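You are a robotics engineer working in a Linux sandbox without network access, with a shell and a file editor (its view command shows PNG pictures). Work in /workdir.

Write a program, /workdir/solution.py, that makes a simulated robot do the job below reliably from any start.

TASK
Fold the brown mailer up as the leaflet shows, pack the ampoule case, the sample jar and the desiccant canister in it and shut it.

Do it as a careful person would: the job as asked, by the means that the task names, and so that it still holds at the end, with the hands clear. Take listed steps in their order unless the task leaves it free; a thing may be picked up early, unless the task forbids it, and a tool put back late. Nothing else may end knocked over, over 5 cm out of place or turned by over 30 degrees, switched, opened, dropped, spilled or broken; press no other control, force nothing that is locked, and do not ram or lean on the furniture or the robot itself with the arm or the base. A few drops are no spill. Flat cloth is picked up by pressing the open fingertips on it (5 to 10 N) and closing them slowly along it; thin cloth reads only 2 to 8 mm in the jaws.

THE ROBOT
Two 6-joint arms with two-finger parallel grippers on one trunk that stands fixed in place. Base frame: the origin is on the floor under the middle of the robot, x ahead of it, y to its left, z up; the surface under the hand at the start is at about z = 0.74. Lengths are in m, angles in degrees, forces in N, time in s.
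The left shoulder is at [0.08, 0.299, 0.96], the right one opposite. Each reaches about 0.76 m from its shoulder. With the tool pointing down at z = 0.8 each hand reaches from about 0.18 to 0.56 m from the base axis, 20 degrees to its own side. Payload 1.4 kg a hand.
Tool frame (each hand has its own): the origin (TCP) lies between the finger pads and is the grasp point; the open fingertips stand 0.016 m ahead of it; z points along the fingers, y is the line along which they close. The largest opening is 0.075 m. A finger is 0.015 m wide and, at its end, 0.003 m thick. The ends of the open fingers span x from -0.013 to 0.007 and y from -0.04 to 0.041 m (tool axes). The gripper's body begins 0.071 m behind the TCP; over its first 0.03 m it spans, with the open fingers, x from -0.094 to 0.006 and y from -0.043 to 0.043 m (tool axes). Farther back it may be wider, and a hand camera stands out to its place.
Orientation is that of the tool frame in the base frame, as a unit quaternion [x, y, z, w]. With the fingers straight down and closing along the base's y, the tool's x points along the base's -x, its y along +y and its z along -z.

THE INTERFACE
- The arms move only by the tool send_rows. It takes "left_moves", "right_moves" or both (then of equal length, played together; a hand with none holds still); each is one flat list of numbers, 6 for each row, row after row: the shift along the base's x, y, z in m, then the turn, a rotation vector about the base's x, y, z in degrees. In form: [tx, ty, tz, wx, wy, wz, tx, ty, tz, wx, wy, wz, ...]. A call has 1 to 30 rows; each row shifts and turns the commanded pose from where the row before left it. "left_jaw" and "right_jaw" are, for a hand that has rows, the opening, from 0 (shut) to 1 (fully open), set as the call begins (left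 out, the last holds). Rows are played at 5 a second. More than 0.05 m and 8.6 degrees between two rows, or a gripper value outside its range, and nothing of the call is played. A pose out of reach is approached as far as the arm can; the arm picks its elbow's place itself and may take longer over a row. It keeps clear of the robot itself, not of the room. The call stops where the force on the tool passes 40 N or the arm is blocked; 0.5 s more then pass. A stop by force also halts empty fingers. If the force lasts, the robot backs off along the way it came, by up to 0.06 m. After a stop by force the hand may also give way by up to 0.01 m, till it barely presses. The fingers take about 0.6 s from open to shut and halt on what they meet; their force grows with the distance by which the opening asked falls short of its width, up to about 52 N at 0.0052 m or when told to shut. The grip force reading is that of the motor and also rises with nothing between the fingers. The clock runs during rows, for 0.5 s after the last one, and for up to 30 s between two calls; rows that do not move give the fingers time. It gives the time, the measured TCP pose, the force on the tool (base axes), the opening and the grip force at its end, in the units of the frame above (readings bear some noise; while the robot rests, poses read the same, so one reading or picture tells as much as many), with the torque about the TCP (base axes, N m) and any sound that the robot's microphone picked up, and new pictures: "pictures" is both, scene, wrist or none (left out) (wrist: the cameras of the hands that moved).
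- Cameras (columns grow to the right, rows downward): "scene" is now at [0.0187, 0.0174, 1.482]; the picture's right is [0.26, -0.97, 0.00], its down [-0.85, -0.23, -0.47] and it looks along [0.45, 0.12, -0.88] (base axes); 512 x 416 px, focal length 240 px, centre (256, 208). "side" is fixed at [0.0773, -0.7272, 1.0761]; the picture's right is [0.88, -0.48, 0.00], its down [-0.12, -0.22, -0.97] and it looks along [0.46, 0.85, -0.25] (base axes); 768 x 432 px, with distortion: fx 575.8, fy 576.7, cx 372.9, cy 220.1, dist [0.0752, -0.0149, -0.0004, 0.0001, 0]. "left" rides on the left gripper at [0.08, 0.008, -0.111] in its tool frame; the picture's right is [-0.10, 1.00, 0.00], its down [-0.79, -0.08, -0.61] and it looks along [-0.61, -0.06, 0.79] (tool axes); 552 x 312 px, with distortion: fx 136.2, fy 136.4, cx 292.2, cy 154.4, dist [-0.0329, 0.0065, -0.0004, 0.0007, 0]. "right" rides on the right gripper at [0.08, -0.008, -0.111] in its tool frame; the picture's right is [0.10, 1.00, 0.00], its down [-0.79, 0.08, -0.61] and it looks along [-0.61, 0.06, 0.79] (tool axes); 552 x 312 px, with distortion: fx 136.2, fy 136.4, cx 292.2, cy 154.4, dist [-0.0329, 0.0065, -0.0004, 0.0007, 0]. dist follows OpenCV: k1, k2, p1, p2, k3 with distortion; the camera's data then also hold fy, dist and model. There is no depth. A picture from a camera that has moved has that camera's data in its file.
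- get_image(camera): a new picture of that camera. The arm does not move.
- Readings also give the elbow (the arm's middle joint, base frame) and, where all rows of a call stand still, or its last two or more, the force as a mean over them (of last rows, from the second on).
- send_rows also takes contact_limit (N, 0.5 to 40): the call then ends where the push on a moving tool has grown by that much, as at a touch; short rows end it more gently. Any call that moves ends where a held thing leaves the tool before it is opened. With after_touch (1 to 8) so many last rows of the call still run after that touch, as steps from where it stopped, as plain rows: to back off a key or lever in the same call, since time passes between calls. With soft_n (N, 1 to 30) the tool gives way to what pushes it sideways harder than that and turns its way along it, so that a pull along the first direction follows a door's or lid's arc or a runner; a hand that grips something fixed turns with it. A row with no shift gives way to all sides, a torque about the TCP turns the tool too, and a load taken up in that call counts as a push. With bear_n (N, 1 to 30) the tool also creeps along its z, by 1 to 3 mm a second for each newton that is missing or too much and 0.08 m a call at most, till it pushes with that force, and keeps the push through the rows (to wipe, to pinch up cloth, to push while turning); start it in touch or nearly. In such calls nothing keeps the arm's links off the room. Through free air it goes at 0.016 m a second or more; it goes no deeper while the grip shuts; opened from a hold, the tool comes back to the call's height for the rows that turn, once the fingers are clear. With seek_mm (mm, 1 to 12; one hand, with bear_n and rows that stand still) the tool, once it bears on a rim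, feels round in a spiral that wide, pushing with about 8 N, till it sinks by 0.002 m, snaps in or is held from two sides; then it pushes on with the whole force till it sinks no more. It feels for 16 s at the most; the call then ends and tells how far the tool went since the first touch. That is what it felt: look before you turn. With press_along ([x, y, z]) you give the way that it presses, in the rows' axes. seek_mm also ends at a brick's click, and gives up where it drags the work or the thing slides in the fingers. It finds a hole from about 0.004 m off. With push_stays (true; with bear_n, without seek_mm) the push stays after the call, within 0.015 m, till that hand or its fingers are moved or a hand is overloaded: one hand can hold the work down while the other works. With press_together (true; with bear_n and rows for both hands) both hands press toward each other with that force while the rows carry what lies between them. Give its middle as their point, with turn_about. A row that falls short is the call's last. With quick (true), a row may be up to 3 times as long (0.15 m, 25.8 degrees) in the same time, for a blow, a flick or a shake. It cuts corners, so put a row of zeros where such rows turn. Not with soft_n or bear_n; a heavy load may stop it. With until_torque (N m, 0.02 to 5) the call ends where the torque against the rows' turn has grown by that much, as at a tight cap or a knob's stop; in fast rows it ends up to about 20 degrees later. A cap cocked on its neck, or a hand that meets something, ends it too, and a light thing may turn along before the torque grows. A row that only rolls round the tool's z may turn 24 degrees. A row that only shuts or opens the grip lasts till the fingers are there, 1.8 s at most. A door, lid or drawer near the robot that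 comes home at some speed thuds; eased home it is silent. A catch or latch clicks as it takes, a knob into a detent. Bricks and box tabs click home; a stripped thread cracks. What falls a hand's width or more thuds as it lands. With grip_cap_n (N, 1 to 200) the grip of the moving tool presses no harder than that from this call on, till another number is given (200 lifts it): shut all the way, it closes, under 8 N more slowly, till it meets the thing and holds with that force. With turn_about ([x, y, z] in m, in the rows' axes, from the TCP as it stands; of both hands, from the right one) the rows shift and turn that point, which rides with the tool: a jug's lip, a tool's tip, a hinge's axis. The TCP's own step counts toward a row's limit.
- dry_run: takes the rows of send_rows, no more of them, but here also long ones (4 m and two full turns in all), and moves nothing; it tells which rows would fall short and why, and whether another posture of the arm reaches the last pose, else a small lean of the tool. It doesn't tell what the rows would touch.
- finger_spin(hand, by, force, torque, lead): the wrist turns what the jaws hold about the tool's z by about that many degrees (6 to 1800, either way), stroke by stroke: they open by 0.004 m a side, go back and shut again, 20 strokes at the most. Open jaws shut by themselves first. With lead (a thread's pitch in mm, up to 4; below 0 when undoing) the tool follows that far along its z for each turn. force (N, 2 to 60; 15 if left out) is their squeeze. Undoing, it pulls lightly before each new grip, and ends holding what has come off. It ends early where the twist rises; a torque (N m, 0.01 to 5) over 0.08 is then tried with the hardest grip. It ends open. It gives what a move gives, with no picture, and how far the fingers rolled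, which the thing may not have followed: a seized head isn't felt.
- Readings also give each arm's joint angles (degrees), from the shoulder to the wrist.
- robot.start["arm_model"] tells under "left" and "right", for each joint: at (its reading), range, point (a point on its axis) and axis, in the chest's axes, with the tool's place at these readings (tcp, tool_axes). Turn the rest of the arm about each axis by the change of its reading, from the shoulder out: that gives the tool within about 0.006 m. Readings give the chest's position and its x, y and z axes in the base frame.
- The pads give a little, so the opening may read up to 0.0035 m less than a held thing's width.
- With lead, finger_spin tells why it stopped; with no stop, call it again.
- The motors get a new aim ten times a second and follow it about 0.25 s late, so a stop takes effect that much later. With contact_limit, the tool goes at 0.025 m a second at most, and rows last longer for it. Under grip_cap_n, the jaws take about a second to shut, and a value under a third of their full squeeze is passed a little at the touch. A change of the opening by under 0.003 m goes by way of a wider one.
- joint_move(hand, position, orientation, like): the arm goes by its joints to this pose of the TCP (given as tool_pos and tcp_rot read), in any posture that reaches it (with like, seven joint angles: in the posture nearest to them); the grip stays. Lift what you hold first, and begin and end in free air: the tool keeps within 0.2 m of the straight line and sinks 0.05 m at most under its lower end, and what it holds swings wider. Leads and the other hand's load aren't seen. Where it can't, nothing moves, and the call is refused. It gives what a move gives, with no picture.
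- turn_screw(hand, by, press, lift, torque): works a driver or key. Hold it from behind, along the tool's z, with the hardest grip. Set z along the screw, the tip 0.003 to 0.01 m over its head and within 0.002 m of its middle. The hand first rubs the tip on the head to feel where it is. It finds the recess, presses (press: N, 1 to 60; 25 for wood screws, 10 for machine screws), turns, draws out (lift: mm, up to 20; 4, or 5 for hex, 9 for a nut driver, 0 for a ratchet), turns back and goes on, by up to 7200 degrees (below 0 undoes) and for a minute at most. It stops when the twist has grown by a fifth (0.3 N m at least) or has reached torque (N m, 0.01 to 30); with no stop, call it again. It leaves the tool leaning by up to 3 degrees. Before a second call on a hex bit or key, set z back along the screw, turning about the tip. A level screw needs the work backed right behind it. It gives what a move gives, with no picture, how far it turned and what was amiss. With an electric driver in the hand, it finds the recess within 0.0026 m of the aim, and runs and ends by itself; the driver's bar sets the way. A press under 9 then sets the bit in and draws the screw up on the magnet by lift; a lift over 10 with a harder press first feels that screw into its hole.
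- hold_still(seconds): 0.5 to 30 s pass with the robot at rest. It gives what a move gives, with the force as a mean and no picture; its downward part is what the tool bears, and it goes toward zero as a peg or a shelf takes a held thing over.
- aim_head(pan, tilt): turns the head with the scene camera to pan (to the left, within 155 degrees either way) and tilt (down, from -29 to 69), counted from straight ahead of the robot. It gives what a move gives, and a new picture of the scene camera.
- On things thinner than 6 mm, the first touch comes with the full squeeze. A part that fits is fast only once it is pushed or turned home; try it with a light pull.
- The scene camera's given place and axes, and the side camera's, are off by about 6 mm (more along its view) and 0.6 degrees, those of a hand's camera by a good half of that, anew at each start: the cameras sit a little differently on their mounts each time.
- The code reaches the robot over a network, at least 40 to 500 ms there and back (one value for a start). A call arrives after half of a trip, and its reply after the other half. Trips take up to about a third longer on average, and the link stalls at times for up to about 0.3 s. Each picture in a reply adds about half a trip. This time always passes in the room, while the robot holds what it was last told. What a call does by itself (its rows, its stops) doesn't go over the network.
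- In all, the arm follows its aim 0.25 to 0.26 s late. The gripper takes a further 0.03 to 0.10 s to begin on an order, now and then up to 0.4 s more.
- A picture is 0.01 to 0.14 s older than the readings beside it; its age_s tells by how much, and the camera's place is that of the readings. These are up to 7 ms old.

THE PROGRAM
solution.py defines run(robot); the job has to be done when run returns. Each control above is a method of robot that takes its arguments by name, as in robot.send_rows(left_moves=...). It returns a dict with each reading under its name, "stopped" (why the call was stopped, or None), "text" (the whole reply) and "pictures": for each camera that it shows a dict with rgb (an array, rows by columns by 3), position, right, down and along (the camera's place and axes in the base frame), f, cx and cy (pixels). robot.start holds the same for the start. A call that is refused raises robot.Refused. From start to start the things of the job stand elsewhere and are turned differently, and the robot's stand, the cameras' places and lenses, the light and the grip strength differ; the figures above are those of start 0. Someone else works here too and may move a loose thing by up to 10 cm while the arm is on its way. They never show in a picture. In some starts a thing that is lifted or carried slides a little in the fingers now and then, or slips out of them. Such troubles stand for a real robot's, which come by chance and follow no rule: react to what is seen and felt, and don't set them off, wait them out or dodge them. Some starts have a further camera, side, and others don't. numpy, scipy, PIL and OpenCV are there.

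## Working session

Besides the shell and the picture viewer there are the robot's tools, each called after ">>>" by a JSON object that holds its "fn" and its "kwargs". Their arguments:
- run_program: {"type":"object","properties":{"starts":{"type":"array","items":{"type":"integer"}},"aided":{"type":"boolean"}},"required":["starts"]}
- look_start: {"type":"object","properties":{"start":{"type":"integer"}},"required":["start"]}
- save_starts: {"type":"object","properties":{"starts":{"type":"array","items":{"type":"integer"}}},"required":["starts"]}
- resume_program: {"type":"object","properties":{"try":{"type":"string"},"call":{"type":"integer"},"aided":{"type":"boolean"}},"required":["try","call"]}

Start 0 reads:
time: 0.0
left_tool_pos: [0.3059, 0.2907, 1.0216]
left_tcp_rot: [0.0, 1.0, 0.003, 0.003]
left_force: [0.0, 2.0, -0.6]
left_wrist_torque: [0.01, 0.0, -0.01]
left_finger_gap: 0.075
left_finger_force: 0.1
left_joint angles: [2.0, 4.3, 0.0, 90.6, 84.8, 90.3, 2.0]
left_elbow: [0.1002, 0.2985, 1.2227]
right_tool_pos: [0.2702, -0.041, 0.9515]
right_tcp_rot: [-0.003, 1.0, -0.004, 0.002]
right_force: [-0.5, -0.7, -1.7]
right_wrist_torque: [0.0, -0.01, 0.0]
right_finger_gap: 0.0752
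right_finger_force: 0.0
right_joint angles: [45.8, 20.5, 0.0, 86.8, 73.0, 90.5, 45.4]
right_elbow: [0.1386, -0.2175, 1.2069]
chest position: [-0.0001, 0.0, 0.9601]
chest axes: [[1.0, 0.0, 0.0], [0.0, 1.0, 0.0], [0.0, 0.0, 1.0]]
head pan, tilt: [15.1, 62.1]
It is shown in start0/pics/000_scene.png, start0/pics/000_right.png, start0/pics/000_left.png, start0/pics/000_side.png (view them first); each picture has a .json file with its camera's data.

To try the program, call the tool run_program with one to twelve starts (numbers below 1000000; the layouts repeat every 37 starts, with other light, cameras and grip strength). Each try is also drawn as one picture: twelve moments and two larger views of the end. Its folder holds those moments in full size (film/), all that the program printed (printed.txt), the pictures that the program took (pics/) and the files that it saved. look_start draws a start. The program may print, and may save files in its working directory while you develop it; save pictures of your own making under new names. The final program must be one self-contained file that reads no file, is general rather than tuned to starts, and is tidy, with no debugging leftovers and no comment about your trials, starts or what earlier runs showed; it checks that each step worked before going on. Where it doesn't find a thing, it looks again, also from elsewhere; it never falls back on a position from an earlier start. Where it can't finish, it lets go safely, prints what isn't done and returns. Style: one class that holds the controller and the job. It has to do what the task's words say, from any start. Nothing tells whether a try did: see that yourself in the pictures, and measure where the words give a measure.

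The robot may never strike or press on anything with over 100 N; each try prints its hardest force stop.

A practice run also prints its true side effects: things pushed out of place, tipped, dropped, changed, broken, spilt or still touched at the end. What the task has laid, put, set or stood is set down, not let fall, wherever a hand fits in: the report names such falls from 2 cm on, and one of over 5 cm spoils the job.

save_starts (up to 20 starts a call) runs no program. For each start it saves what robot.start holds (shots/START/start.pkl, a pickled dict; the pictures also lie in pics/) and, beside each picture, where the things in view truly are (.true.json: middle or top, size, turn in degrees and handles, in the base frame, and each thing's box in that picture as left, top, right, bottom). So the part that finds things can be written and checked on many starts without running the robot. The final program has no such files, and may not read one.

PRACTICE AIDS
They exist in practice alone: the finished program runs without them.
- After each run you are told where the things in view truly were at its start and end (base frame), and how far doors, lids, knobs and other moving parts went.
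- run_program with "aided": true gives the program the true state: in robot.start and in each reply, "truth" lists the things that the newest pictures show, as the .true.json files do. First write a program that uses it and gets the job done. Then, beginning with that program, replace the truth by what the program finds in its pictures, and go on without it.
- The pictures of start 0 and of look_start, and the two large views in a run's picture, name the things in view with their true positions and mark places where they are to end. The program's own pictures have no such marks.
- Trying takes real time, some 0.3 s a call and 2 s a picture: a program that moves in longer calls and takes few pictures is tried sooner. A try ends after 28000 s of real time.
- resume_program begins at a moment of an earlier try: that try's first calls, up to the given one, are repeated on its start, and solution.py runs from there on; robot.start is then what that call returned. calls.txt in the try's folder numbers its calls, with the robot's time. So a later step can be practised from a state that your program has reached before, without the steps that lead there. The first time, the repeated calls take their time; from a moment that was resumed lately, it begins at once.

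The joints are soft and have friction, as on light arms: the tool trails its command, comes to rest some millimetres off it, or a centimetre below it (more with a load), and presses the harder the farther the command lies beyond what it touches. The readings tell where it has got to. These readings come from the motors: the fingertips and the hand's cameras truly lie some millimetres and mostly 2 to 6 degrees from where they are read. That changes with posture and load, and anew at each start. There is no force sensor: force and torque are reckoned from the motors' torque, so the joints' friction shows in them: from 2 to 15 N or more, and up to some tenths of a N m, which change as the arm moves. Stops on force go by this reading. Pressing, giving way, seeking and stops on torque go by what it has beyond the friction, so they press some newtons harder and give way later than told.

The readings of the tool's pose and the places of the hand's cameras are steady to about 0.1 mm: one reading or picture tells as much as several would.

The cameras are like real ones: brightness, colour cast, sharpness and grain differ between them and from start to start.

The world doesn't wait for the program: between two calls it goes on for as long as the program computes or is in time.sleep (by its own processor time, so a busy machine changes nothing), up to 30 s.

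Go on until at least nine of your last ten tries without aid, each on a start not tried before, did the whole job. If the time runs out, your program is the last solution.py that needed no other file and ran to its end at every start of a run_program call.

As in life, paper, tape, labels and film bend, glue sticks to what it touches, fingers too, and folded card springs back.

```bash
cd /workdir; ls -laR . | head -60; for f in start0/pics/*.json; do echo $f; cat $f; echo; done; nproc; free -g
```

```text
.:
total 16
drwxr-xr-x  4 agent agent 4096 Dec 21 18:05 .
drwxr-xr-x 22 root  root  4096 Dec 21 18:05 ..
drwxr-xr-x  2 agent agent 4096 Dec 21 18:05 pics
drwxr-xr-x  3 agent agent 4096 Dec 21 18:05 start0

./pics:
total 8
drwxr-xr-x 2 agent agent 4096 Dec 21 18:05 .
drwxr-xr-x 4 agent agent 4096 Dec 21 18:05 ..

./start0:
total 12
drwxr-xr-x 3 agent agent 4096 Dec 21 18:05 .
drwxr-xr-x 4 agent agent 4096 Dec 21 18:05 ..
drwxr-xr-x 2 agent agent 4096 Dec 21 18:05 pics

./start0/pics:
total 1200
drwxr-xr-x 2 agent agent   4096 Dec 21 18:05 .
drwxr-xr-x 3 agent agent   4096 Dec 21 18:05 ..
-rw-r--r-- 1 agent agent    277 Jan  1  1970 000_left.json
-rw-r--r-- 1 agent agent 233942 Jan  1  1970 000_left.png
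-rw-r--r-- 1 agent agent    276 Jan  1  1970 000_right.json
-rw-r--r-- 1 agent agent 241456 Jan  1  1970 000_right.png
-rw-r--r-- 1 agent agent    194 Jan  1  1970 000_scene.json
-rw-r--r-- 1 agent agent 282205 Jan  1  1970 000_scene.png
-rw-r--r-- 1 agent agent    277 Jan  1  1970 000_side.json
-rw-r--r-- 1 agent agent 439206 Jan  1  1970 000_side.png
start0/pics/000_left.json
{"position": [0.2258, 0.2971, 1.1325], "right": [0.0993, 0.995, 0.0068], "down": [0.7834, -0.0823, 0.6161], "along": [0.6136, -0.0558, -0.7876], "f": 136.2, "cx": 292.2, "cy": 154.4, "fy": 136.4, "dist": [-0.0329, 0.0065, -0.0004, 0.0007, 0], "model": "radial", "age_s": 0.015}
start0/pics/000_right.json
{"position": [0.1887, -0.0492, 1.0614], "right": [-0.1029, 0.9947, -0.0079], "down": [0.7846, 0.086, 0.614], "along": [0.6113, 0.057, -0.7894], "f": 136.2, "cx": 292.2, "cy": 154.4, "fy": 136.4, "dist": [-0.0329, 0.0065, -0.0004, 0.0007, 0], "model": "radial", "age_s": 0.035}
start0/pics/000_scene.json
{"position": [0.0187, 0.0174, 1.482], "right": [0.2602, -0.9655, 0.0], "down": [-0.8533, -0.23, -0.4679], "along": [0.4518, 0.1218, -0.8838], "f": 240.2, "cx": 256.0, "cy": 208.0, "age_s": 0.03}
start0/pics/000_side.json
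{"position": [0.0773, -0.7272, 1.0761], "right": [0.8782, -0.4783, 0.0], "down": [-0.119, -0.2184, -0.9686], "along": [0.4633, 0.8506, -0.2487], "f": 575.8, "cx": 372.9, "cy": 220.1, "fy": 576.7, "dist": [0.0752, -0.0149, -0.0004, 0.0001, 0], "model": "radial", "age_s": 0.032}
2
               total        used        free      shared  buff/cache   available
Mem:               3           0           3           0           0           3
Swap:              0           0           0
```

View /workdir/start0/pics/000_scene.png

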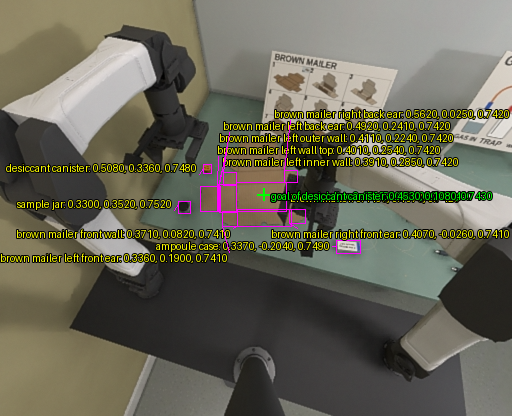

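View /workdir/start0/pics/000_right.png

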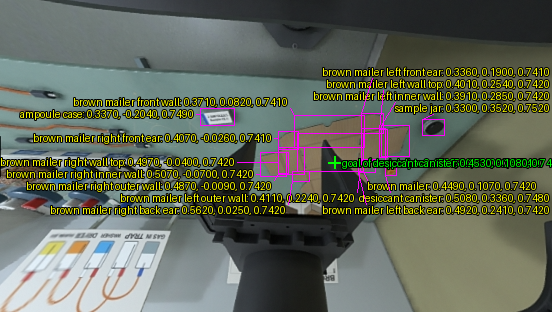

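View /workdir/start0/pics/000_left.png

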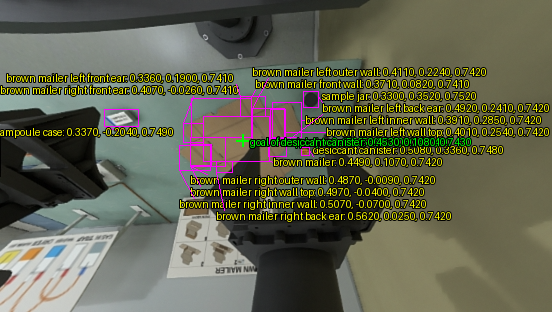

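View /workdir/start0/pics/000_side.png

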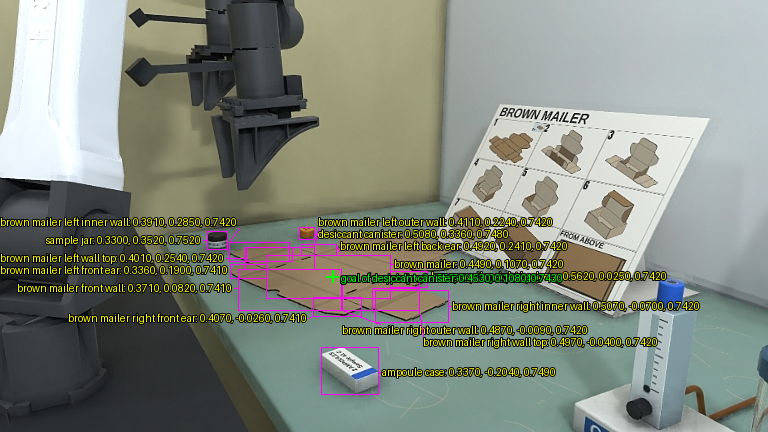

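>>> {"fn": "save_starts", "kwargs": {"starts": [0,1,2,3,4,5,6,7,8,9,10,11,12,13,14,15,16,17,18,19]}}

```text
shots/0: start.pkl, pics/000_scene.true.json, pics/000_right.true.json, pics/000_left.true.json, pics/000_side.true.json
shots/1: start.pkl, pics/000_scene.true.json, pics/000_right.true.json, pics/000_left.true.json, pics/000_side.true.json
shots/2: start.pkl, pics/000_scene.true.json, pics/000_right.true.json, pics/000_left.true.json, pics/000_side.true.json
shots/3: start.pkl, pics/000_scene.true.json, pics/000_right.true.json, pics/000_left.true.json, pics/000_side.true.json
shots/4: start.pkl, pics/000_scene.true.json, pics/000_right.true.json, pics/000_left.true.json, pics/000_side.true.json
shots/5: start.pkl, pics/000_scene.true.json, pics/000_right.true.json, pics/000_left.true.json, pics/000_side.true.json
shots/6: start.pkl, pics/000_scene.true.json, pics/000_right.true.json, pics/000_left.true.json, pics/000_side.true.json
shots/7: start.pkl, pics/000_scene.true.json, pics/000_right.true.json, pics/000_left.true.json, pics/000_side.true.json
shots/8: start.pkl, pics/000_scene.true.json, pics/000_right.true.json, pics/000_left.true.json, pics/000_side.true.json
shots/9: start.pkl, pics/000_scene.true.json, pics/000_right.true.json, pics/000_left.true.json, pics/000_side.true.json
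shots/10: start.pkl, pics/000_scene.true.json, pics/000_right.true.json, pics/000_left.true.json, pics/000_side.true.json
shots/11: start.pkl, pics/000_scene.true.json, pics/000_right.true.json, pics/000_left.true.json, pics/000_side.true.json
shots/12: start.pkl, pics/000_scene.true.json, pics/000_right.true.json, pics/000_left.true.json, pics/000_side.true.json
shots/13: start.pkl, pics/000_scene.true.json, pics/000_right.true.json, pics/000_left.true.json, pics/000_side.true.json
shots/14: start.pkl, pics/000_scene.true.json, pics/000_right.true.json, pics/000_left.true.json, pics/000_side.true.json
shots/15: start.pkl, pics/000_scene.true.json, pics/000_right.true.json, pics/000_left.true.json, pics/000_side.true.json
shots/16: start.pkl, pics/000_scene.true.json, pics/000_right.true.json, pics/000_left.true.json, pics/000_side.true.json
shots/17: start.pkl, pics/000_scene.true.json, pics/000_right.true.json, pics/000_left.true.json, pics/000_side.true.json
shots/18: start.pkl, pics/000_scene.true.json, pics/000_right.true.json, pics/000_left.true.json, pics/000_side.true.json
shots/19: start.pkl, pics/000_scene.true.json, pics/000_right.true.json, pics/000_left.true.json, pics/000_side.true.json
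```

>>> {"fn": "save_starts", "kwargs": {"starts": [20,21,22,23,24,25,26,27,28,29,30,31,32,33,34,35,36]}}

```text
shots/20: start.pkl, pics/000_scene.true.json, pics/000_right.true.json, pics/000_left.true.json, pics/000_side.true.json
shots/21: start.pkl, pics/000_scene.true.json, pics/000_right.true.json, pics/000_left.true.json, pics/000_side.true.json
shots/22: start.pkl, pics/000_scene.true.json, pics/000_right.true.json, pics/000_left.true.json, pics/000_side.true.json
shots/23: start.pkl, pics/000_scene.true.json, pics/000_right.true.json, pics/000_left.true.json, pics/000_side.true.json
shots/24: start.pkl, pics/000_scene.true.json, pics/000_right.true.json, pics/000_left.true.json, pics/000_side.true.json
shots/25: start.pkl, pics/000_scene.true.json, pics/000_right.true.json, pics/000_left.true.json, pics/000_side.true.json
shots/26: start.pkl, pics/000_scene.true.json, pics/000_right.true.json, pics/000_left.true.json, pics/000_side.true.json
shots/27: start.pkl, pics/000_scene.true.json, pics/000_right.true.json, pics/000_left.true.json, pics/000_side.true.json
shots/28: start.pkl, pics/000_scene.true.json, pics/000_right.true.json, pics/000_left.true.json, pics/000_side.true.json
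shots/29: start.pkl, pics/000_scene.true.json, pics/000_right.true.json, pics/000_left.true.json, pics/000_side.true.json
shots/30: start.pkl, pics/000_scene.true.json, pics/000_right.true.json, pics/000_left.true.json, pics/000_side.true.json
shots/31: start.pkl, pics/000_scene.true.json, pics/000_right.true.json, pics/000_left.true.json, pics/000_side.true.json
shots/32: start.pkl, pics/000_scene.true.json, pics/000_right.true.json, pics/000_left.true.json, pics/000_side.true.json
shots/33: start.pkl, pics/000_scene.true.json, pics/000_right.true.json, pics/000_left.true.json, pics/000_side.true.json
shots/34: start.pkl, pics/000_scene.true.json, pics/000_right.true.json, pics/000_left.true.json, pics/000_side.true.json
shots/35: start.pkl, pics/000_scene.true.json, pics/000_right.true.json, pics/000_left.true.json, pics/000_side.true.json
shots/36: start.pkl, pics/000_scene.true.json, pics/000_right.true.json, pics/000_left.true.json, pics/000_side.true.json
```

```bash
cd /workdir; ls shots/0 shots/0/pics; cat shots/0/pics/000_scene.true.json; python3 -c "
import pickle
d=pickle.load(open('shots/0/start.pkl','rb'))
for k,v in d.items():
    if k=='pictures':
        for c,p in v.items(): print(c,{a:(b if a!='rgb' else b.shape) for a,b in p.items()})
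    else: print(k,v)
"; python3 -V; pip list 2>/dev/null
```

```text
shots/0:
pics
start.pkl

shots/0/pics:
000_left.json
000_left.png
000_left.true.json
000_right.json
000_right.png
000_right.true.json
000_scene.json
000_scene.png
000_scene.true.json
000_side.json
000_side.png
000_side.true.json
{"time_s": 0.0, "things": [{"name": "brown mailer", "centre": [0.449, 0.107, 0.742], "size": [0.186, 0.108, 0.003], "yaw": -72.0, "tilt": 0, "foot_top_z": [0.74, 0.743], "box": [236, 182, 286, 211]}, {"name": "ampoule case", "centre": [0.337, -0.204, 0.749], "size": [0.07, 0.03, 0.018], "yaw": 98.0, "tilt": 0, "foot_top_z": [0.74, 0.758], "box": [336, 240, 360, 253]}, {"name": "brown mailer inside", "top": [0.453, 0.108, 0.743], "size": [0.142, 0.081], "yaw": -72.0}, {"name": "sample jar", "centre": [0.33, 0.352, 0.752], "size": [0.037, 0.037, 0.025], "yaw": -32.0, "tilt": 0, "foot_top_z": [0.74, 0.765], "box": [178, 201, 190, 213]}, {"name": "desiccant canister", "centre": [0.508, 0.336, 0.748], "size": [0.03, 0.03, 0.017], "yaw": 88.0, "tilt": 0, "foot_top_z": [0.74, 0.757], "box": [203, 164, 211, 173]}, {"name": "brown mailer right front ear", "centre": [0.407, -0.026, 0.741], "handles": [[0.416, -0.042, 0.741]], "moves": "turns", "axis": [-0.95, -0.31, 0.0], "pivot": [0.398, -0.004, 0.741], "now": -0.0, "shut_open": [90.0, 0.0], "box": [289, 209, 305, 223]}, {"name": "brown mailer front wall", "centre": [0.371, 0.082, 0.741], "moves": "turns", "axis": [-0.31, 0.95, 0.0], "pivot": [0.398, 0.09, 0.741], "now": 0.0, "shut_open": [90.0, 0.0], "box": [237, 209, 291, 226]}, {"name": "brown mailer left inner wall", "centre": [0.391, 0.285, 0.742], "handles": [[0.385, 0.304, 0.742]], "moves": "turns", "axis": [0.95, 0.31, 0.0], "pivot": [0.4, 0.258, 0.742], "now": 0.0, "shut_open":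 [90.0, 0.0], "box": [200, 186, 218, 211]}, {"name": "brown mailer left wall top", "centre": [0.401, 0.254, 0.742], "moves": "turns", "axis": [0.95, 0.31, 0.0], "pivot": [0.402, 0.251, 0.742], "now": -0.0, "shut_open": [90.0, 0.0], "box": [217, 186, 220, 211]}, {"name": "brown mailer left front ear", "centre": [0.336, 0.19, 0.741], "handles": [[0.334, 0.208, 0.741]], "moves": "turns", "axis": [0.95, 0.31, 0.0], "pivot": [0.342, 0.167, 0.741], "now": -0.0, "shut_open": [90.0, 0.0], "box": [222, 211, 237, 226]}, {"name": "brown mailer right outer wall", "centre": [0.487, -0.009, 0.742], "moves": "turns", "axis": [-0.95, -0.31, 0.0], "pivot": [0.478, 0.019, 0.742], "now": 0.0, "shut_open": [90.0, 0.0]}, {"name": "brown mailer left outer wall", "centre": [0.411, 0.224, 0.742], "moves": "turns", "axis": [0.95, 0.31, 0.0], "pivot": [0.42, 0.196, 0.742], "now": -0.0, "shut_open": [90.0, 0.0], "box": [219, 184, 236, 212]}, {"name": "brown mailer right wall top", "centre": [0.497, -0.04, 0.742], "moves": "turns", "axis": [-0.95, -0.31, 0.0], "pivot": [0.496, -0.037, 0.742], "now": 0.0, "shut_open": [90.0, 0.0]}, {"name": "brown mailer right inner wall", "centre": [0.507, -0.07, 0.742], "handles": [[0.514, -0.09, 0.742]], "moves": "turns", "axis": [-0.95, -0.31, 0.0], "pivot": [0.498, -0.043, 0.742], "now": 0.0, "shut_open": [90.0, 0.0]}, {"name": "brown mailer left back ear", "centre": [0.492, 0.241, 0.742], "handles": [[0.482, 0.257, 0.742]], "moves": "turns", "axis": [0.95, 0.31, 0.0], "pivot": [0.501, 0.219, 0.742], "now": 0.0, "shut_open": [90.0, 0.0], "box": [223, 172, 236, 185]}, {"name": "brown mailer right back ear", "centre": [0.562, 0.025, 0.742], "handles": [[0.564, 0.006, 0.742]], "moves": "turns", "axis": [-0.95, -0.31, 0.0], "pivot": [0.557, 0.048, 0.742], "now": 0.0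, "shut_open": [90.0, 0.0], "box": [284, 170, 297, 182]}]}stopped None
text time: 0.0
left_tool_pos: [0.3059, 0.2907, 1.0216]
left_tcp_rot: [0.0, 1.0, 0.003, 0.003]
left_force: [0.0, 2.0, -0.6]
left_wrist_torque: [0.01, 0.0, -0.01]
left_finger_gap: 0.075
left_finger_force: 0.1
left_joint angles: [2.0, 4.3, 0.0, 90.6, 84.8, 90.3, 2.0]
left_elbow: [0.1002, 0.2985, 1.2227]
right_tool_pos: [0.2702, -0.041, 0.9515]
right_tcp_rot: [-0.003, 1.0, -0.004, 0.002]
right_force: [-0.5, -0.7, -1.7]
right_wrist_torque: [0.0, -0.01, 0.0]
right_finger_gap: 0.0752
right_finger_force: 0.0
right_joint angles: [45.8, 20.5, 0.0, 86.8, 73.0, 90.5, 45.4]
right_elbow: [0.1386, -0.2175, 1.2069]
chest position: [-0.0001, 0.0, 0.9601]
chest axes: [[1.0, 0.0, 0.0], [0.0, 1.0, 0.0], [0.0, 0.0, 1.0]]
head pan, tilt: [15.1, 62.1]
time 0.0
left_tool_pos [0.3059, 0.2907, 1.0216]
left_tcp_rot [0.0, 1.0, 0.003, 0.003]
left_force [0.0, 2.0, -0.6]
left_wrist_torque [0.01, 0.0, -0.01]
left_finger_gap 0.075
left_finger_force 0.1
left_joint angles [2.0, 4.3, 0.0, 90.6, 84.8, 90.3, 2.0]
left_elbow [0.1002, 0.2985, 1.2227]
right_tool_pos [0.2702, -0.041, 0.9515]
right_tcp_rot [-0.003, 1.0, -0.004, 0.002]
right_force [-0.5, -0.7, -1.7]
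right_wrist_torque [0.0, -0.01, 0.0]
right_finger_gap 0.0752
right_finger_force 0.0
right_joint angles [45.8, 20.5, 0.0, 86.8, 73.0, 90.5, 45.4]
right_elbow [0.1386, -0.2175, 1.2069]
chest position [-0.0001, 0.0, 0.9601]
chest axes [[1.0, 0.0, 0.0], [0.0, 1.0, 0.0], [0.0, 0.0, 1.0]]
head pan, tilt [15.1, 62.1]
scene {'position': array([0.0187, 0.0174, 1.482 ]), 'right': array([ 0.2602, -0.9655,  0.    ]), 'down': array([-0.8533, -0.23  , -0.4679]), 'along': array([ 0.4518,  0.1218, -0.8838]), 'f': 240.2, 'cx': 256.0, 'cy': 208.0, 'age_s': 0.03, 'rgb': (416, 512, 3)}
right {'position': array([ 0.1887, -0.0492,  1.0614]), 'right': array([-0.1029,  0.9947, -0.0079]), 'down': array([0.7846, 0.086 , 0.614 ]), 'along': array([ 0.6113,  0.057 , -0.7894]), 'f': 136.2, 'cx': 292.2, 'cy': 154.4, 'fy': 136.4, 'dist': array([-0.0329,  0.0065, -0.0004,  0.0007,  0.    ]), 'model': 'radial', 'age_s': 0.035, 'rgb': (312, 552, 3)}
left {'position': array([0.2258, 0.2971, 1.1325]), 'right': array([0.0993, 0.995 , 0.0068]), 'down': array([ 0.7834, -0.0823,  0.6161]), 'along': array([ 0.6136, -0.0558, -0.7876]), 'f': 136.2, 'cx': 292.2, 'cy': 154.4, 'fy': 136.4, 'dist': array([-0.0329,  0.0065, -0.0004,  0.0007,  0.    ]), 'model': 'radial', 'age_s': 0.015, 'rgb': (312, 552, 3)}
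side {'position': array([ 0.0773, -0.7272,  1.0761]), 'right': array([ 0.8782, -0.4783,  0.    ]), 'down': array([-0.119 , -0.2184, -0.9686]), 'along': array([ 0.4633,  0.8506, -0.2487]), 'f': 575.8, 'cx': 372.9, 'cy': 220.1, 'fy': 576.7, 'dist': array([ 0.0752, -0.0149, -0.0004,  0.0001,  0.    ]), 'model': 'radial', 'age_s': 0.032, 'rgb': (432, 768, 3)}
arm_model {'left': {'at': [2.0, 4.26, 0.0, 90.62, 84.78, 90.32, 1.96], 'range': [[-148.0, 173.0], [-88.0, 118.0], [0.0, 0.0], [2.0, 175.0], [-88.0, 88.0], [2.0, 178.0], [-118.0, 118.0]], 'point': [[0.06, 0.3, -0.0409], [0.08, 0.2993, 0.0], [0.08, 0.2993, 0.0], [0.0996, 0.2986, 0.2633], [0.3487, 0.2899, 0.3022], [0.3886, 0.2885, 0.2284], [0.3493, 0.2901, 0.1929]], 'axis': [[0.0, 0.0, -1.0], [0.035, 0.9994, 0.0], [0.0, 0.0, 0.0], [0.035, 0.9994, 0.0], [0.035, 0.9994, 0.0], [0.9994, -0.035, 0.0059], [-0.0061, -0.0054, 1.0]], 'slides': [False, False, False, False, False, False, False], 'tcp': [0.3061, 0.2908, 0.0616], 'tool_axes': [[-1.0, 0.0008, -0.0061], [0.0008, 1.0, 0.0054], [0.0061, 0.0054, -1.0]]}, 'right': {'at': [45.8, 20.49, 0.0, 86.75, 72.97, 90.5, 45.44], 'range': [[-148.0, 173.0], [-88.0, 118.0], [0.0, 0.0], [2.0, 175.0], [-88.0, 88.0], [2.0, 178.0], [-118.0, 118.0]], 'point': [[0.06, -0.3, -0.0409], [0.0739, -0.2856, 0.0], [0.0739, -0.2856, 0.0], [0.1383, -0.2194, 0.2473], [0.3139, -0.0389, 0.232], [0.3412, -0.0108, 0.1578], [0.3138, -0.0394, 0.1227]], 'axis': [[0.0, 0.0, 1.0], [-0.717, 0.6971, 0.0], [0.0, 0.0, 0.0], [-0.717, 0.6971, 0.0], [-0.717, 0.6971, 0.0], [-0.6971, -0.717, 0.0037], [0.0037, -0.0088, -1.0]], 'slides': [False, False, False, False, False, False, False], 'tcp': [0.2703, -0.0408, -0.0085], 'tool_axes': [[-1.0, -0.0064, -0.0036], [-0.0064, 0.9999, -0.0088], [0.0037, -0.0088, -1.0]]}}
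Python 3.13.15
```

```bash
cd /workdir; mkdir -p v; python3 -c "
import cv2,numpy as np
im=cv2.imread('shots/0/pics/000_side.png')
cv2.imwrite('v/a.png',cv2.resize(im[90:330,430:730],None,fx=4,fy=4,interpolation=cv2.INTER_CUBIC))
cv2.imwrite('v/b.png',cv2.resize(im[200:410,180:480],None,fx=4,fy=4,interpolation=cv2.INTER_CUBIC))
ims=[cv2.imread(f'shots/{i}/pics/000_scene.png') for i in range(12)]
cv2.imwrite('v/c.png',np.vstack([np.hstack(ims[r*4:r*4+4]) for r in range(3)]))
import scipy,PIL;print(cv2.__version__,scipy.__version__,np.__version__)
"
```

```text
4.12.0 1.16.1 2.3.5
```

View /workdir/v/a.png

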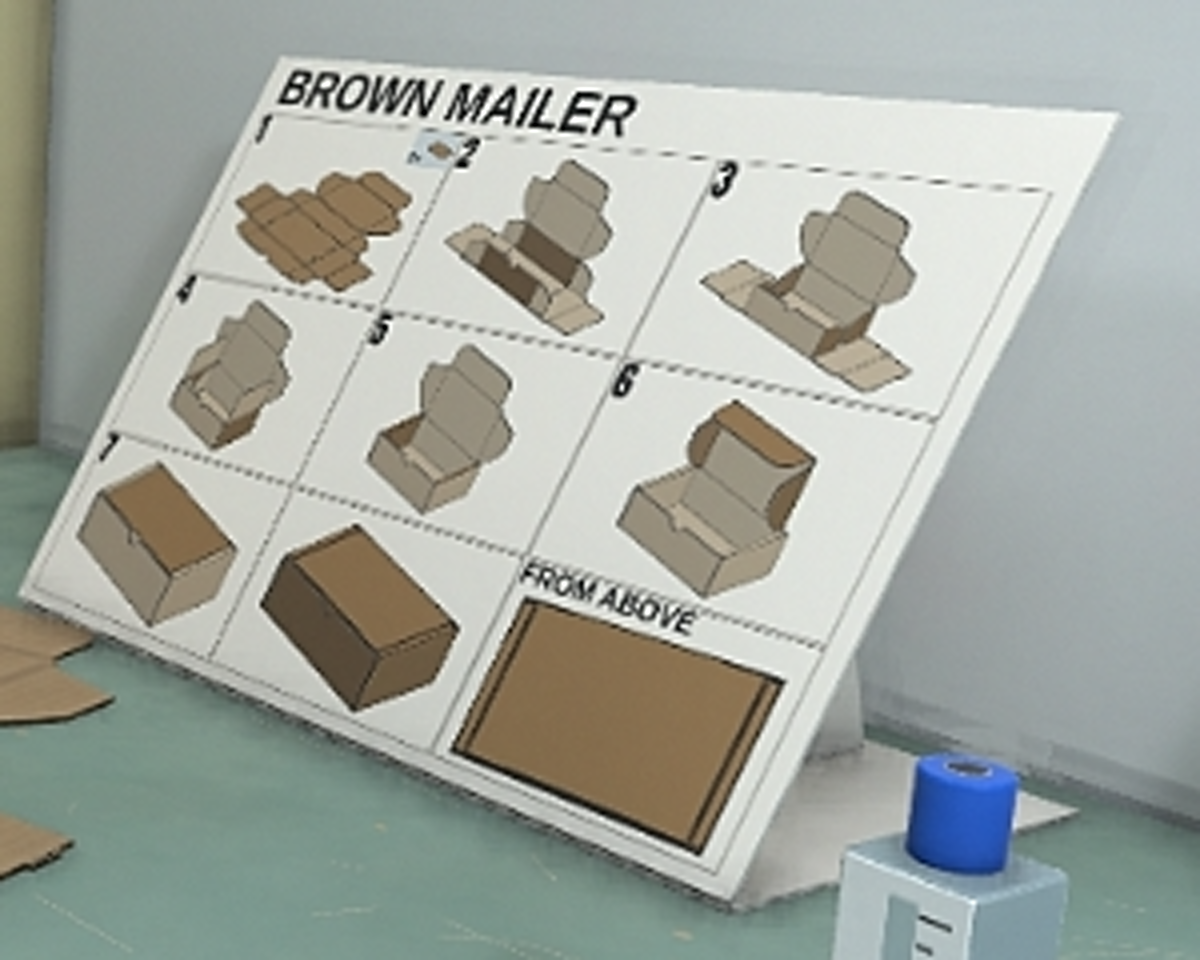

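View /workdir/v/b.png

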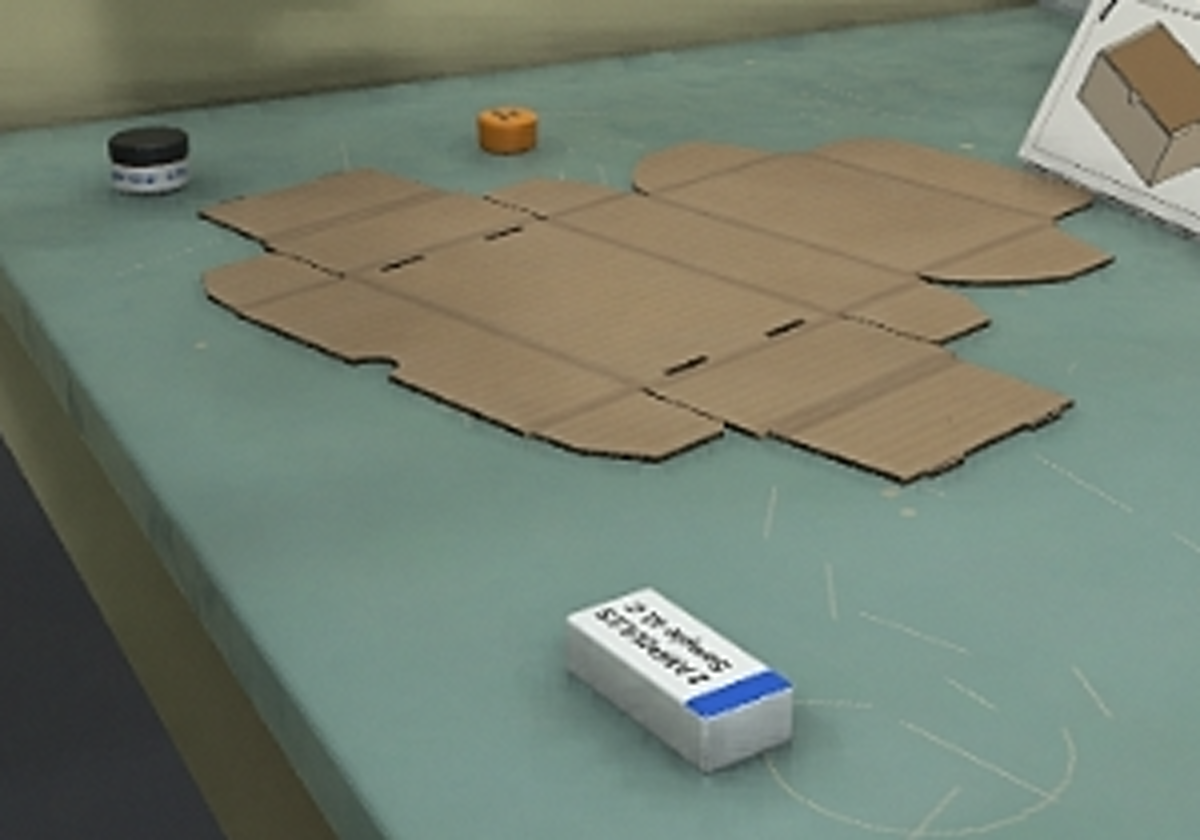

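View /workdir/v/c.png

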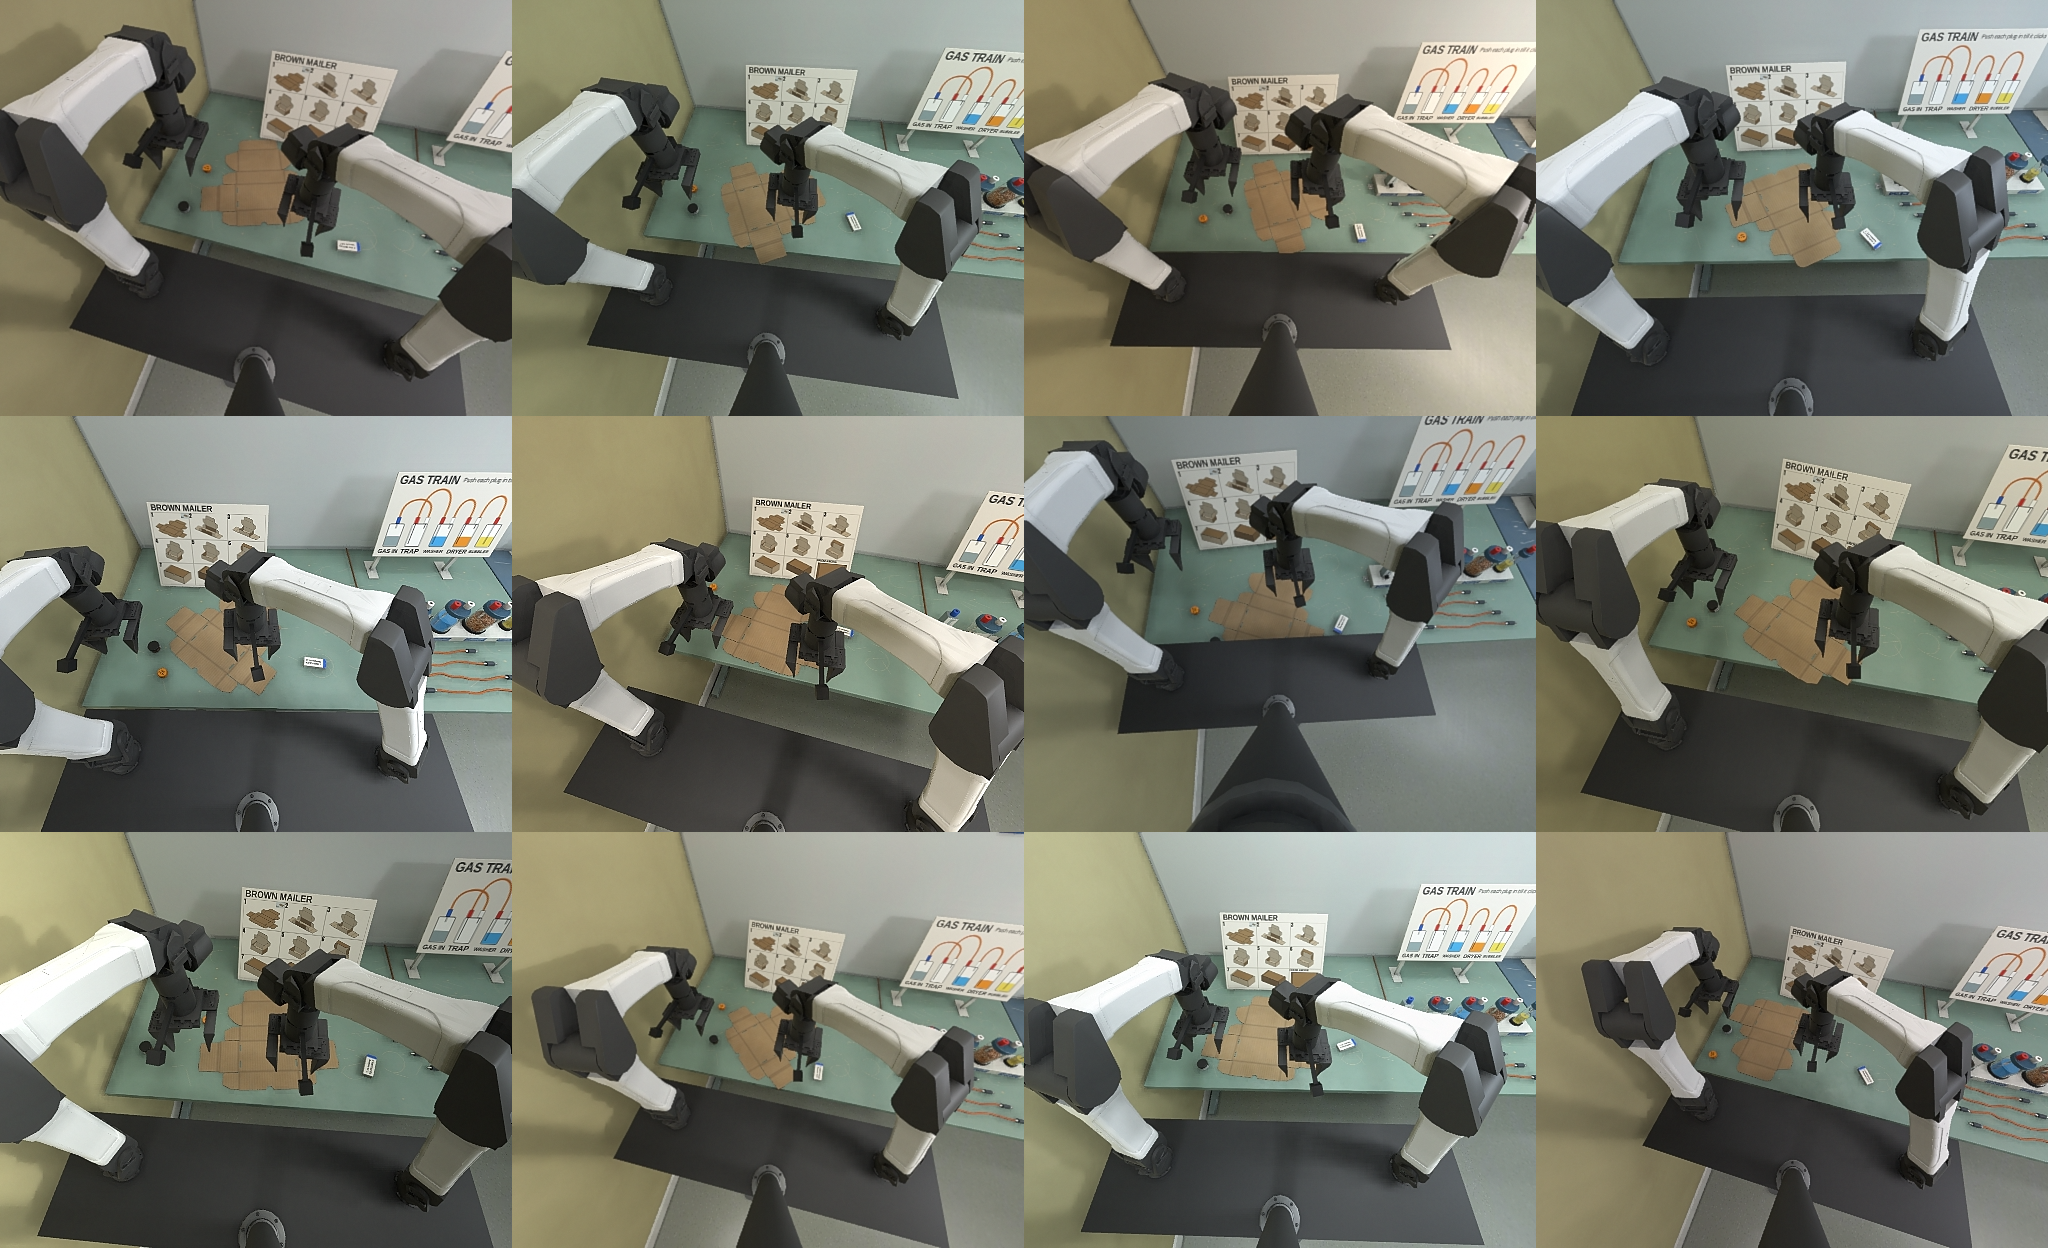

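```bash
cd /workdir; cat > tr.py <<'E'
import json,glob,pickle,numpy as np
def truth(s):
    T={}
    for f in glob.glob(f'shots/{s}/pics/*.true.json'):
        for t in json.load(open(f))['things']:
            T.setdefault(t['name'],t)
    return T
E
python3 -c "
from tr import *
names=set()
for s in range(37):
    T=truth(s); names|=set(T)
    d=pickle.load(open(f'shots/{s}/start.pkl','rb'))
    m=T.get('brown mailer')
    fw=T.get('brown mailer front wall')
    def g(n): 
        t=T.get(n); return None if t is None else (t['centre'][:2],t['yaw'])
    print(s,m['centre'],m['size'],m['yaw'],list(d['pictures']),'amp',g('ampoule case'),'jar',g('sample jar'),'des',g('desiccant canister'), d['chest position'])
print(names)
"

```

```text
0 [0.449, 0.107, 0.742] [0.186, 0.108, 0.003] -72.0 ['scene', 'right', 'left', 'side'] amp ([0.337, -0.204], 98.0) jar ([0.33, 0.352], -32.0) des ([0.508, 0.336], 88.0) [-0.0001, 0.0, 0.9601]
1 [0.406, 0.099, 0.741] [0.186, 0.108, 0.003] -155.0 ['scene', 'right', 'left', 'side'] amp ([0.383, -0.268], -160.0) jar ([0.364, 0.327], -55.0) des ([0.453, 0.353], 56.0) [-0.0001, 0.0001, 0.96]
2 [0.396, 0.019, 0.741] [0.186, 0.108, 0.003] -162.0 ['scene', 'right', 'left', 'side'] amp ([0.266, -0.296], 4.0) jar ([0.36, 0.208], -170.0) des ([0.32, 0.301], -155.0) [-0.0002, 0.0002, 0.96]
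3 [0.541, 0.011, 0.741] [0.186, 0.108, 0.003] 114.0 ['scene', 'right', 'left', 'side'] amp ([0.358, -0.259], 34.0) jar ([0.476, 0.342], -127.0) des ([0.371, 0.154], 103.0) [0.0001, 0.0, 0.9599]
4 [0.4, 0.141, 0.741] [0.186, 0.108, 0.003] -127.0 ['scene', 'right', 'left', 'side'] amp ([0.339, -0.183], 82.0) jar ([0.389, 0.353], 99.0) des ([0.299, 0.306], 61.0) [-0.0001, 0.0, 0.9598]
5 [0.473, 0.123, 0.741] [0.186, 0.108, 0.003] -97.0 ['scene', 'right', 'left', 'side'] amp ([0.564, -0.133], 84.0) jar ([0.513, 0.412], 25.0) des ([0.652, 0.407], 19.0) [0.0001, 0.0001, 0.9599]
6 [0.247, 0.033, 0.741] [0.186, 0.108, 0.003] -111.0 ['scene', 'right', 'left', 'side'] amp ([0.232, -0.244], -32.0) jar ([0.187, 0.215], 166.0) des ([0.316, 0.301], 20.0) [-0.0001, -0.0001, 0.9601]
7 [0.41, 0.084, 0.741] [0.186, 0.108, 0.003] -114.0 ['scene', 'right', 'left', 'side'] amp ([0.628, -0.168], -122.0) jar ([0.462, 0.373], 41.0) des ([0.39, 0.42], 71.0) [0.0001, 0.0001, 0.9599]
8 [0.404, 0.01, 0.741] [0.186, 0.108, 0.003] -84.0 ['scene', 'right', 'left', 'side'] amp ([0.386, -0.299], 162.0) jar ([0.398, 0.397], 176.0) des ([0.517, 0.222], 168.0) [-0.0001, -0.0002, 0.96]
9 [0.425, 0.14, 0.741] [0.186, 0.108, 0.003] -135.0 ['scene', 'right', 'left', 'side'] amp ([0.341, -0.119], 178.0) jar ([0.393, 0.336], 172.0) des ([0.577, 0.363], 31.0) [-0.0001, -0.0001, 0.96]
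10 [0.445, 0.089, 0.741] [0.186, 0.108, 0.003] -96.0 ['scene', 'right', 'left', 'side'] amp ([0.47, -0.237], 113.0) jar ([0.377, 0.288], -97.0) des ([0.557, 0.297], 154.0) [0.0, -0.0001, 0.9599]
11 [0.493, 0.22, 0.741] [0.186, 0.108, 0.003] 87.0 ['scene', 'right', 'left', 'side'] amp ([0.337, -0.191], -145.0) jar ([0.397, 0.416], -22.0) des ([0.269, 0.424], 21.0) [-0.0001, -0.0001, 0.9601]
12 [0.525, -0.029, 0.741] [0.186, 0.108, 0.003] 143.0 ['scene', 'right', 'left', 'side'] amp ([0.301, -0.314], 127.0) jar ([0.588, 0.229], -6.0) des ([0.645, 0.071], 145.0) [-0.0, 0.0, 0.96]
13 [0.383, -0.077, 0.741] [0.186, 0.108, 0.003] 37.0 ['scene', 'right', 'left', 'side'] amp ([0.382, -0.33], 64.0) jar ([0.456, 0.255], 12.0) des ([0.369, 0.293], 107.0) [0.0002, -0.0002, 0.9602]
14 [0.461, 0.093, 0.741] [0.186, 0.108, 0.003] 12.0 ['scene', 'right', 'left', 'side'] amp ([0.46, -0.209], -70.0) jar ([0.555, 0.406], -67.0) des ([0.283, 0.317], 1.0) [-0.0001, -0.0001, 0.9601]
15 [0.435, -0.046, 0.741] [0.186, 0.108, 0.003] -61.0 ['scene', 'right', 'left', 'side'] amp ([0.36, -0.277], 141.0) jar ([0.333, 0.205], 14.0) des ([0.427, 0.316], 52.0) [-0.0, 0.0001, 0.96]
16 [0.558, 0.219, 0.741] [0.186, 0.108, 0.003] 33.0 ['scene', 'right', 'left', 'side'] amp ([0.374, -0.132], -56.0) jar ([0.386, 0.519], -30.0) des ([0.637, 0.405], 83.0) [0.0, 0.0001, 0.9598]
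17 [0.358, 0.028, 0.741] [0.186, 0.108, 0.003] -103.0 ['scene', 'right', 'left', 'side'] amp ([0.257, -0.258], 16.0) jar ([0.269, 0.287], -170.0) des ([0.415, 0.32], -20.0) [0.0001, 0.0001, 0.9599]
18 [0.378, 0.115, 0.741] [0.186, 0.108, 0.003] -114.0 ['scene', 'right', 'left', 'side'] amp ([0.394, -0.197], -147.0) jar ([0.321, 0.362], 52.0) des ([0.596, 0.23], 110.0) [-0.0, -0.0001, 0.9601]
19 [0.394, 0.014, 0.741] [0.186, 0.108, 0.003] -43.0 ['scene', 'right', 'left', 'side'] amp ([0.412, -0.241], 162.0) jar ([0.438, 0.32], 54.0) des ([0.374, 0.232], 72.0) [0.0, 0.0001, 0.9599]
20 [0.408, 0.095, 0.741] [0.186, 0.108, 0.003] -66.0 ['scene', 'right', 'left', 'side'] amp ([0.518, -0.223], -59.0) jar ([0.489, 0.397], 55.0) des ([0.419, 0.429], -14.0) [-0.0, 0.0, 0.96]
21 [0.446, -0.065, 0.741] [0.186, 0.108, 0.003] -1.0 ['scene', 'right', 'left', 'side'] amp ([0.42, -0.268], 160.0) jar ([0.44, 0.257], 96.0) des ([0.299, 0.229], 94.0) [0.0, -0.0003, 0.96]
22 [0.542, 0.031, 0.741] [0.186, 0.108, 0.003] 22.0 ['scene', 'right', 'left', 'side'] amp ([0.551, -0.174], 56.0) jar ([0.437, 0.324], -83.0) des ([0.519, 0.35], 58.0) [-0.0003, -0.0, 0.9599]
23 [0.423, 0.011, 0.741] [0.186, 0.108, 0.003] -143.0 ['scene', 'right', 'left', 'side'] amp ([0.402, -0.285], 38.0) jar ([0.676, 0.238], 163.0) des ([0.708, 0.101], -58.0) [-0.0002, 0.0002, 0.96]
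24 [0.443, 0.049, 0.741] [0.186, 0.108, 0.003] -93.0 ['scene', 'right', 'left', 'side'] amp ([0.384, -0.235], 46.0) jar ([0.546, 0.314], -2.0) des ([0.49, 0.356], 176.0) [-0.0, 0.0001, 0.9601]
25 [0.326, 0.147, 0.741] [0.186, 0.108, 0.003] -94.0 ['scene', 'right', 'left', 'side'] amp ([0.49, -0.207], -59.0) jar ([0.481, 0.323], 78.0) des ([0.476, 0.428], 67.0) [-0.0001, -0.0, 0.96]
26 [0.444, 0.139, 0.741] [0.186, 0.108, 0.003] 143.0 ['scene', 'right', 'left', 'side'] amp ([0.42, -0.238], -62.0) jar ([0.508, 0.315], 3.0) des ([0.439, 0.413], -29.0) [0.0, -0.0001, 0.96]
27 [0.475, 0.176, 0.741] [0.186, 0.108, 0.003] -127.0 ['scene', 'right', 'left', 'side'] amp ([0.326, -0.146], -103.0) jar ([0.502, 0.399], -130.0) des ([0.369, 0.455], 80.0) [-0.0001, 0.0001, 0.96]
28 [0.459, 0.116, 0.741] [0.186, 0.108, 0.003] -104.0 ['scene', 'right', 'left', 'side'] amp ([0.385, -0.161], 13.0) jar ([0.663, 0.323], -152.0) des ([0.599, 0.393], 129.0) [0.0001, 0.0, 0.96]
29 [0.451, 0.133, 0.741] [0.186, 0.108, 0.003] -36.0 ['scene', 'right', 'left', 'side'] amp ([0.339, -0.115], 124.0) jar ([0.391, 0.38], -20.0) des ([0.633, 0.386], -139.0) [-0.0001, 0.0002, 0.9599]
30 [0.415, 0.216, 0.741] [0.186, 0.108, 0.003] -168.0 ['scene', 'right', 'left', 'side'] amp ([0.411, -0.136], 147.0) jar ([0.489, 0.408], 35.0) des ([0.306, 0.37], -133.0) [0.0001, -0.0, 0.9601]
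31 [0.365, 0.145, 0.741] [0.186, 0.108, 0.003] -167.0 ['scene', 'right', 'left', 'side'] amp ([0.303, -0.232], -13.0) jar ([0.46, 0.448], -136.0) des ([0.377, 0.325], -98.0) [0.0, -0.0001, 0.9598]
32 [0.421, 0.021, 0.741] [0.186, 0.108, 0.003] -73.0 ['scene', 'right', 'left', 'side'] amp ([0.439, -0.334], 146.0) jar ([0.526, 0.402], 171.0) des ([0.417, 0.345], -171.0) [0.0001, 0.0001, 0.9601]
33 [0.373, 0.138, 0.741] [0.186, 0.108, 0.003] -68.0 ['scene', 'right', 'left', 'side'] amp ([0.367, -0.258], 146.0) jar ([0.676, 0.322], -11.0) des ([0.395, 0.37], 23.0) [0.0, 0.0001, 0.96]
34 [0.332, 0.165, 0.741] [0.186, 0.108, 0.003] -83.0 ['scene', 'right', 'left', 'side'] amp ([0.403, -0.114], -49.0) jar ([0.537, 0.454], 49.0) des ([0.498, 0.381], 180.0) [0.0, -0.0, 0.9601]
35 [0.28, 0.069, 0.741] [0.186, 0.108, 0.003] -74.0 ['scene', 'right', 'left', 'side'] amp ([0.251, -0.203], 15.0) jar ([0.439, 0.311], 29.0) des ([0.316, 0.361], 140.0) [0.0001, 0.0, 0.96]
36 [0.416, 0.098, 0.741] [0.186, 0.108, 0.003] -179.0 ['scene', 'right', 'left', 'side'] amp ([0.468, -0.249], -117.0) jar ([0.409, 0.336], 157.0) des ([0.53, 0.244], 15.0) [-0.0, 0.0001, 0.96]
{'desiccant canister', 'brown mailer lid', 'brown mailer tuck flap', 'brown mailer', 'ampoule case', 'brown mailer right outer wall', 'brown mailer right lid wing', 'brown mailer right front ear', 'brown mailer inside', 'brown mailer right inner wall', 'brown mailer left wall top', 'brown mailer left outer wall', 'brown mailer left back ear', 'brown mailer left lid wing', 'brown mailer left front ear', 'brown mailer right wall top', 'brown mailer right back ear', 'brown mailer left inner wall', 'brown mailer front wall', 'sample jar', 'brown mailer back wall'}
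```

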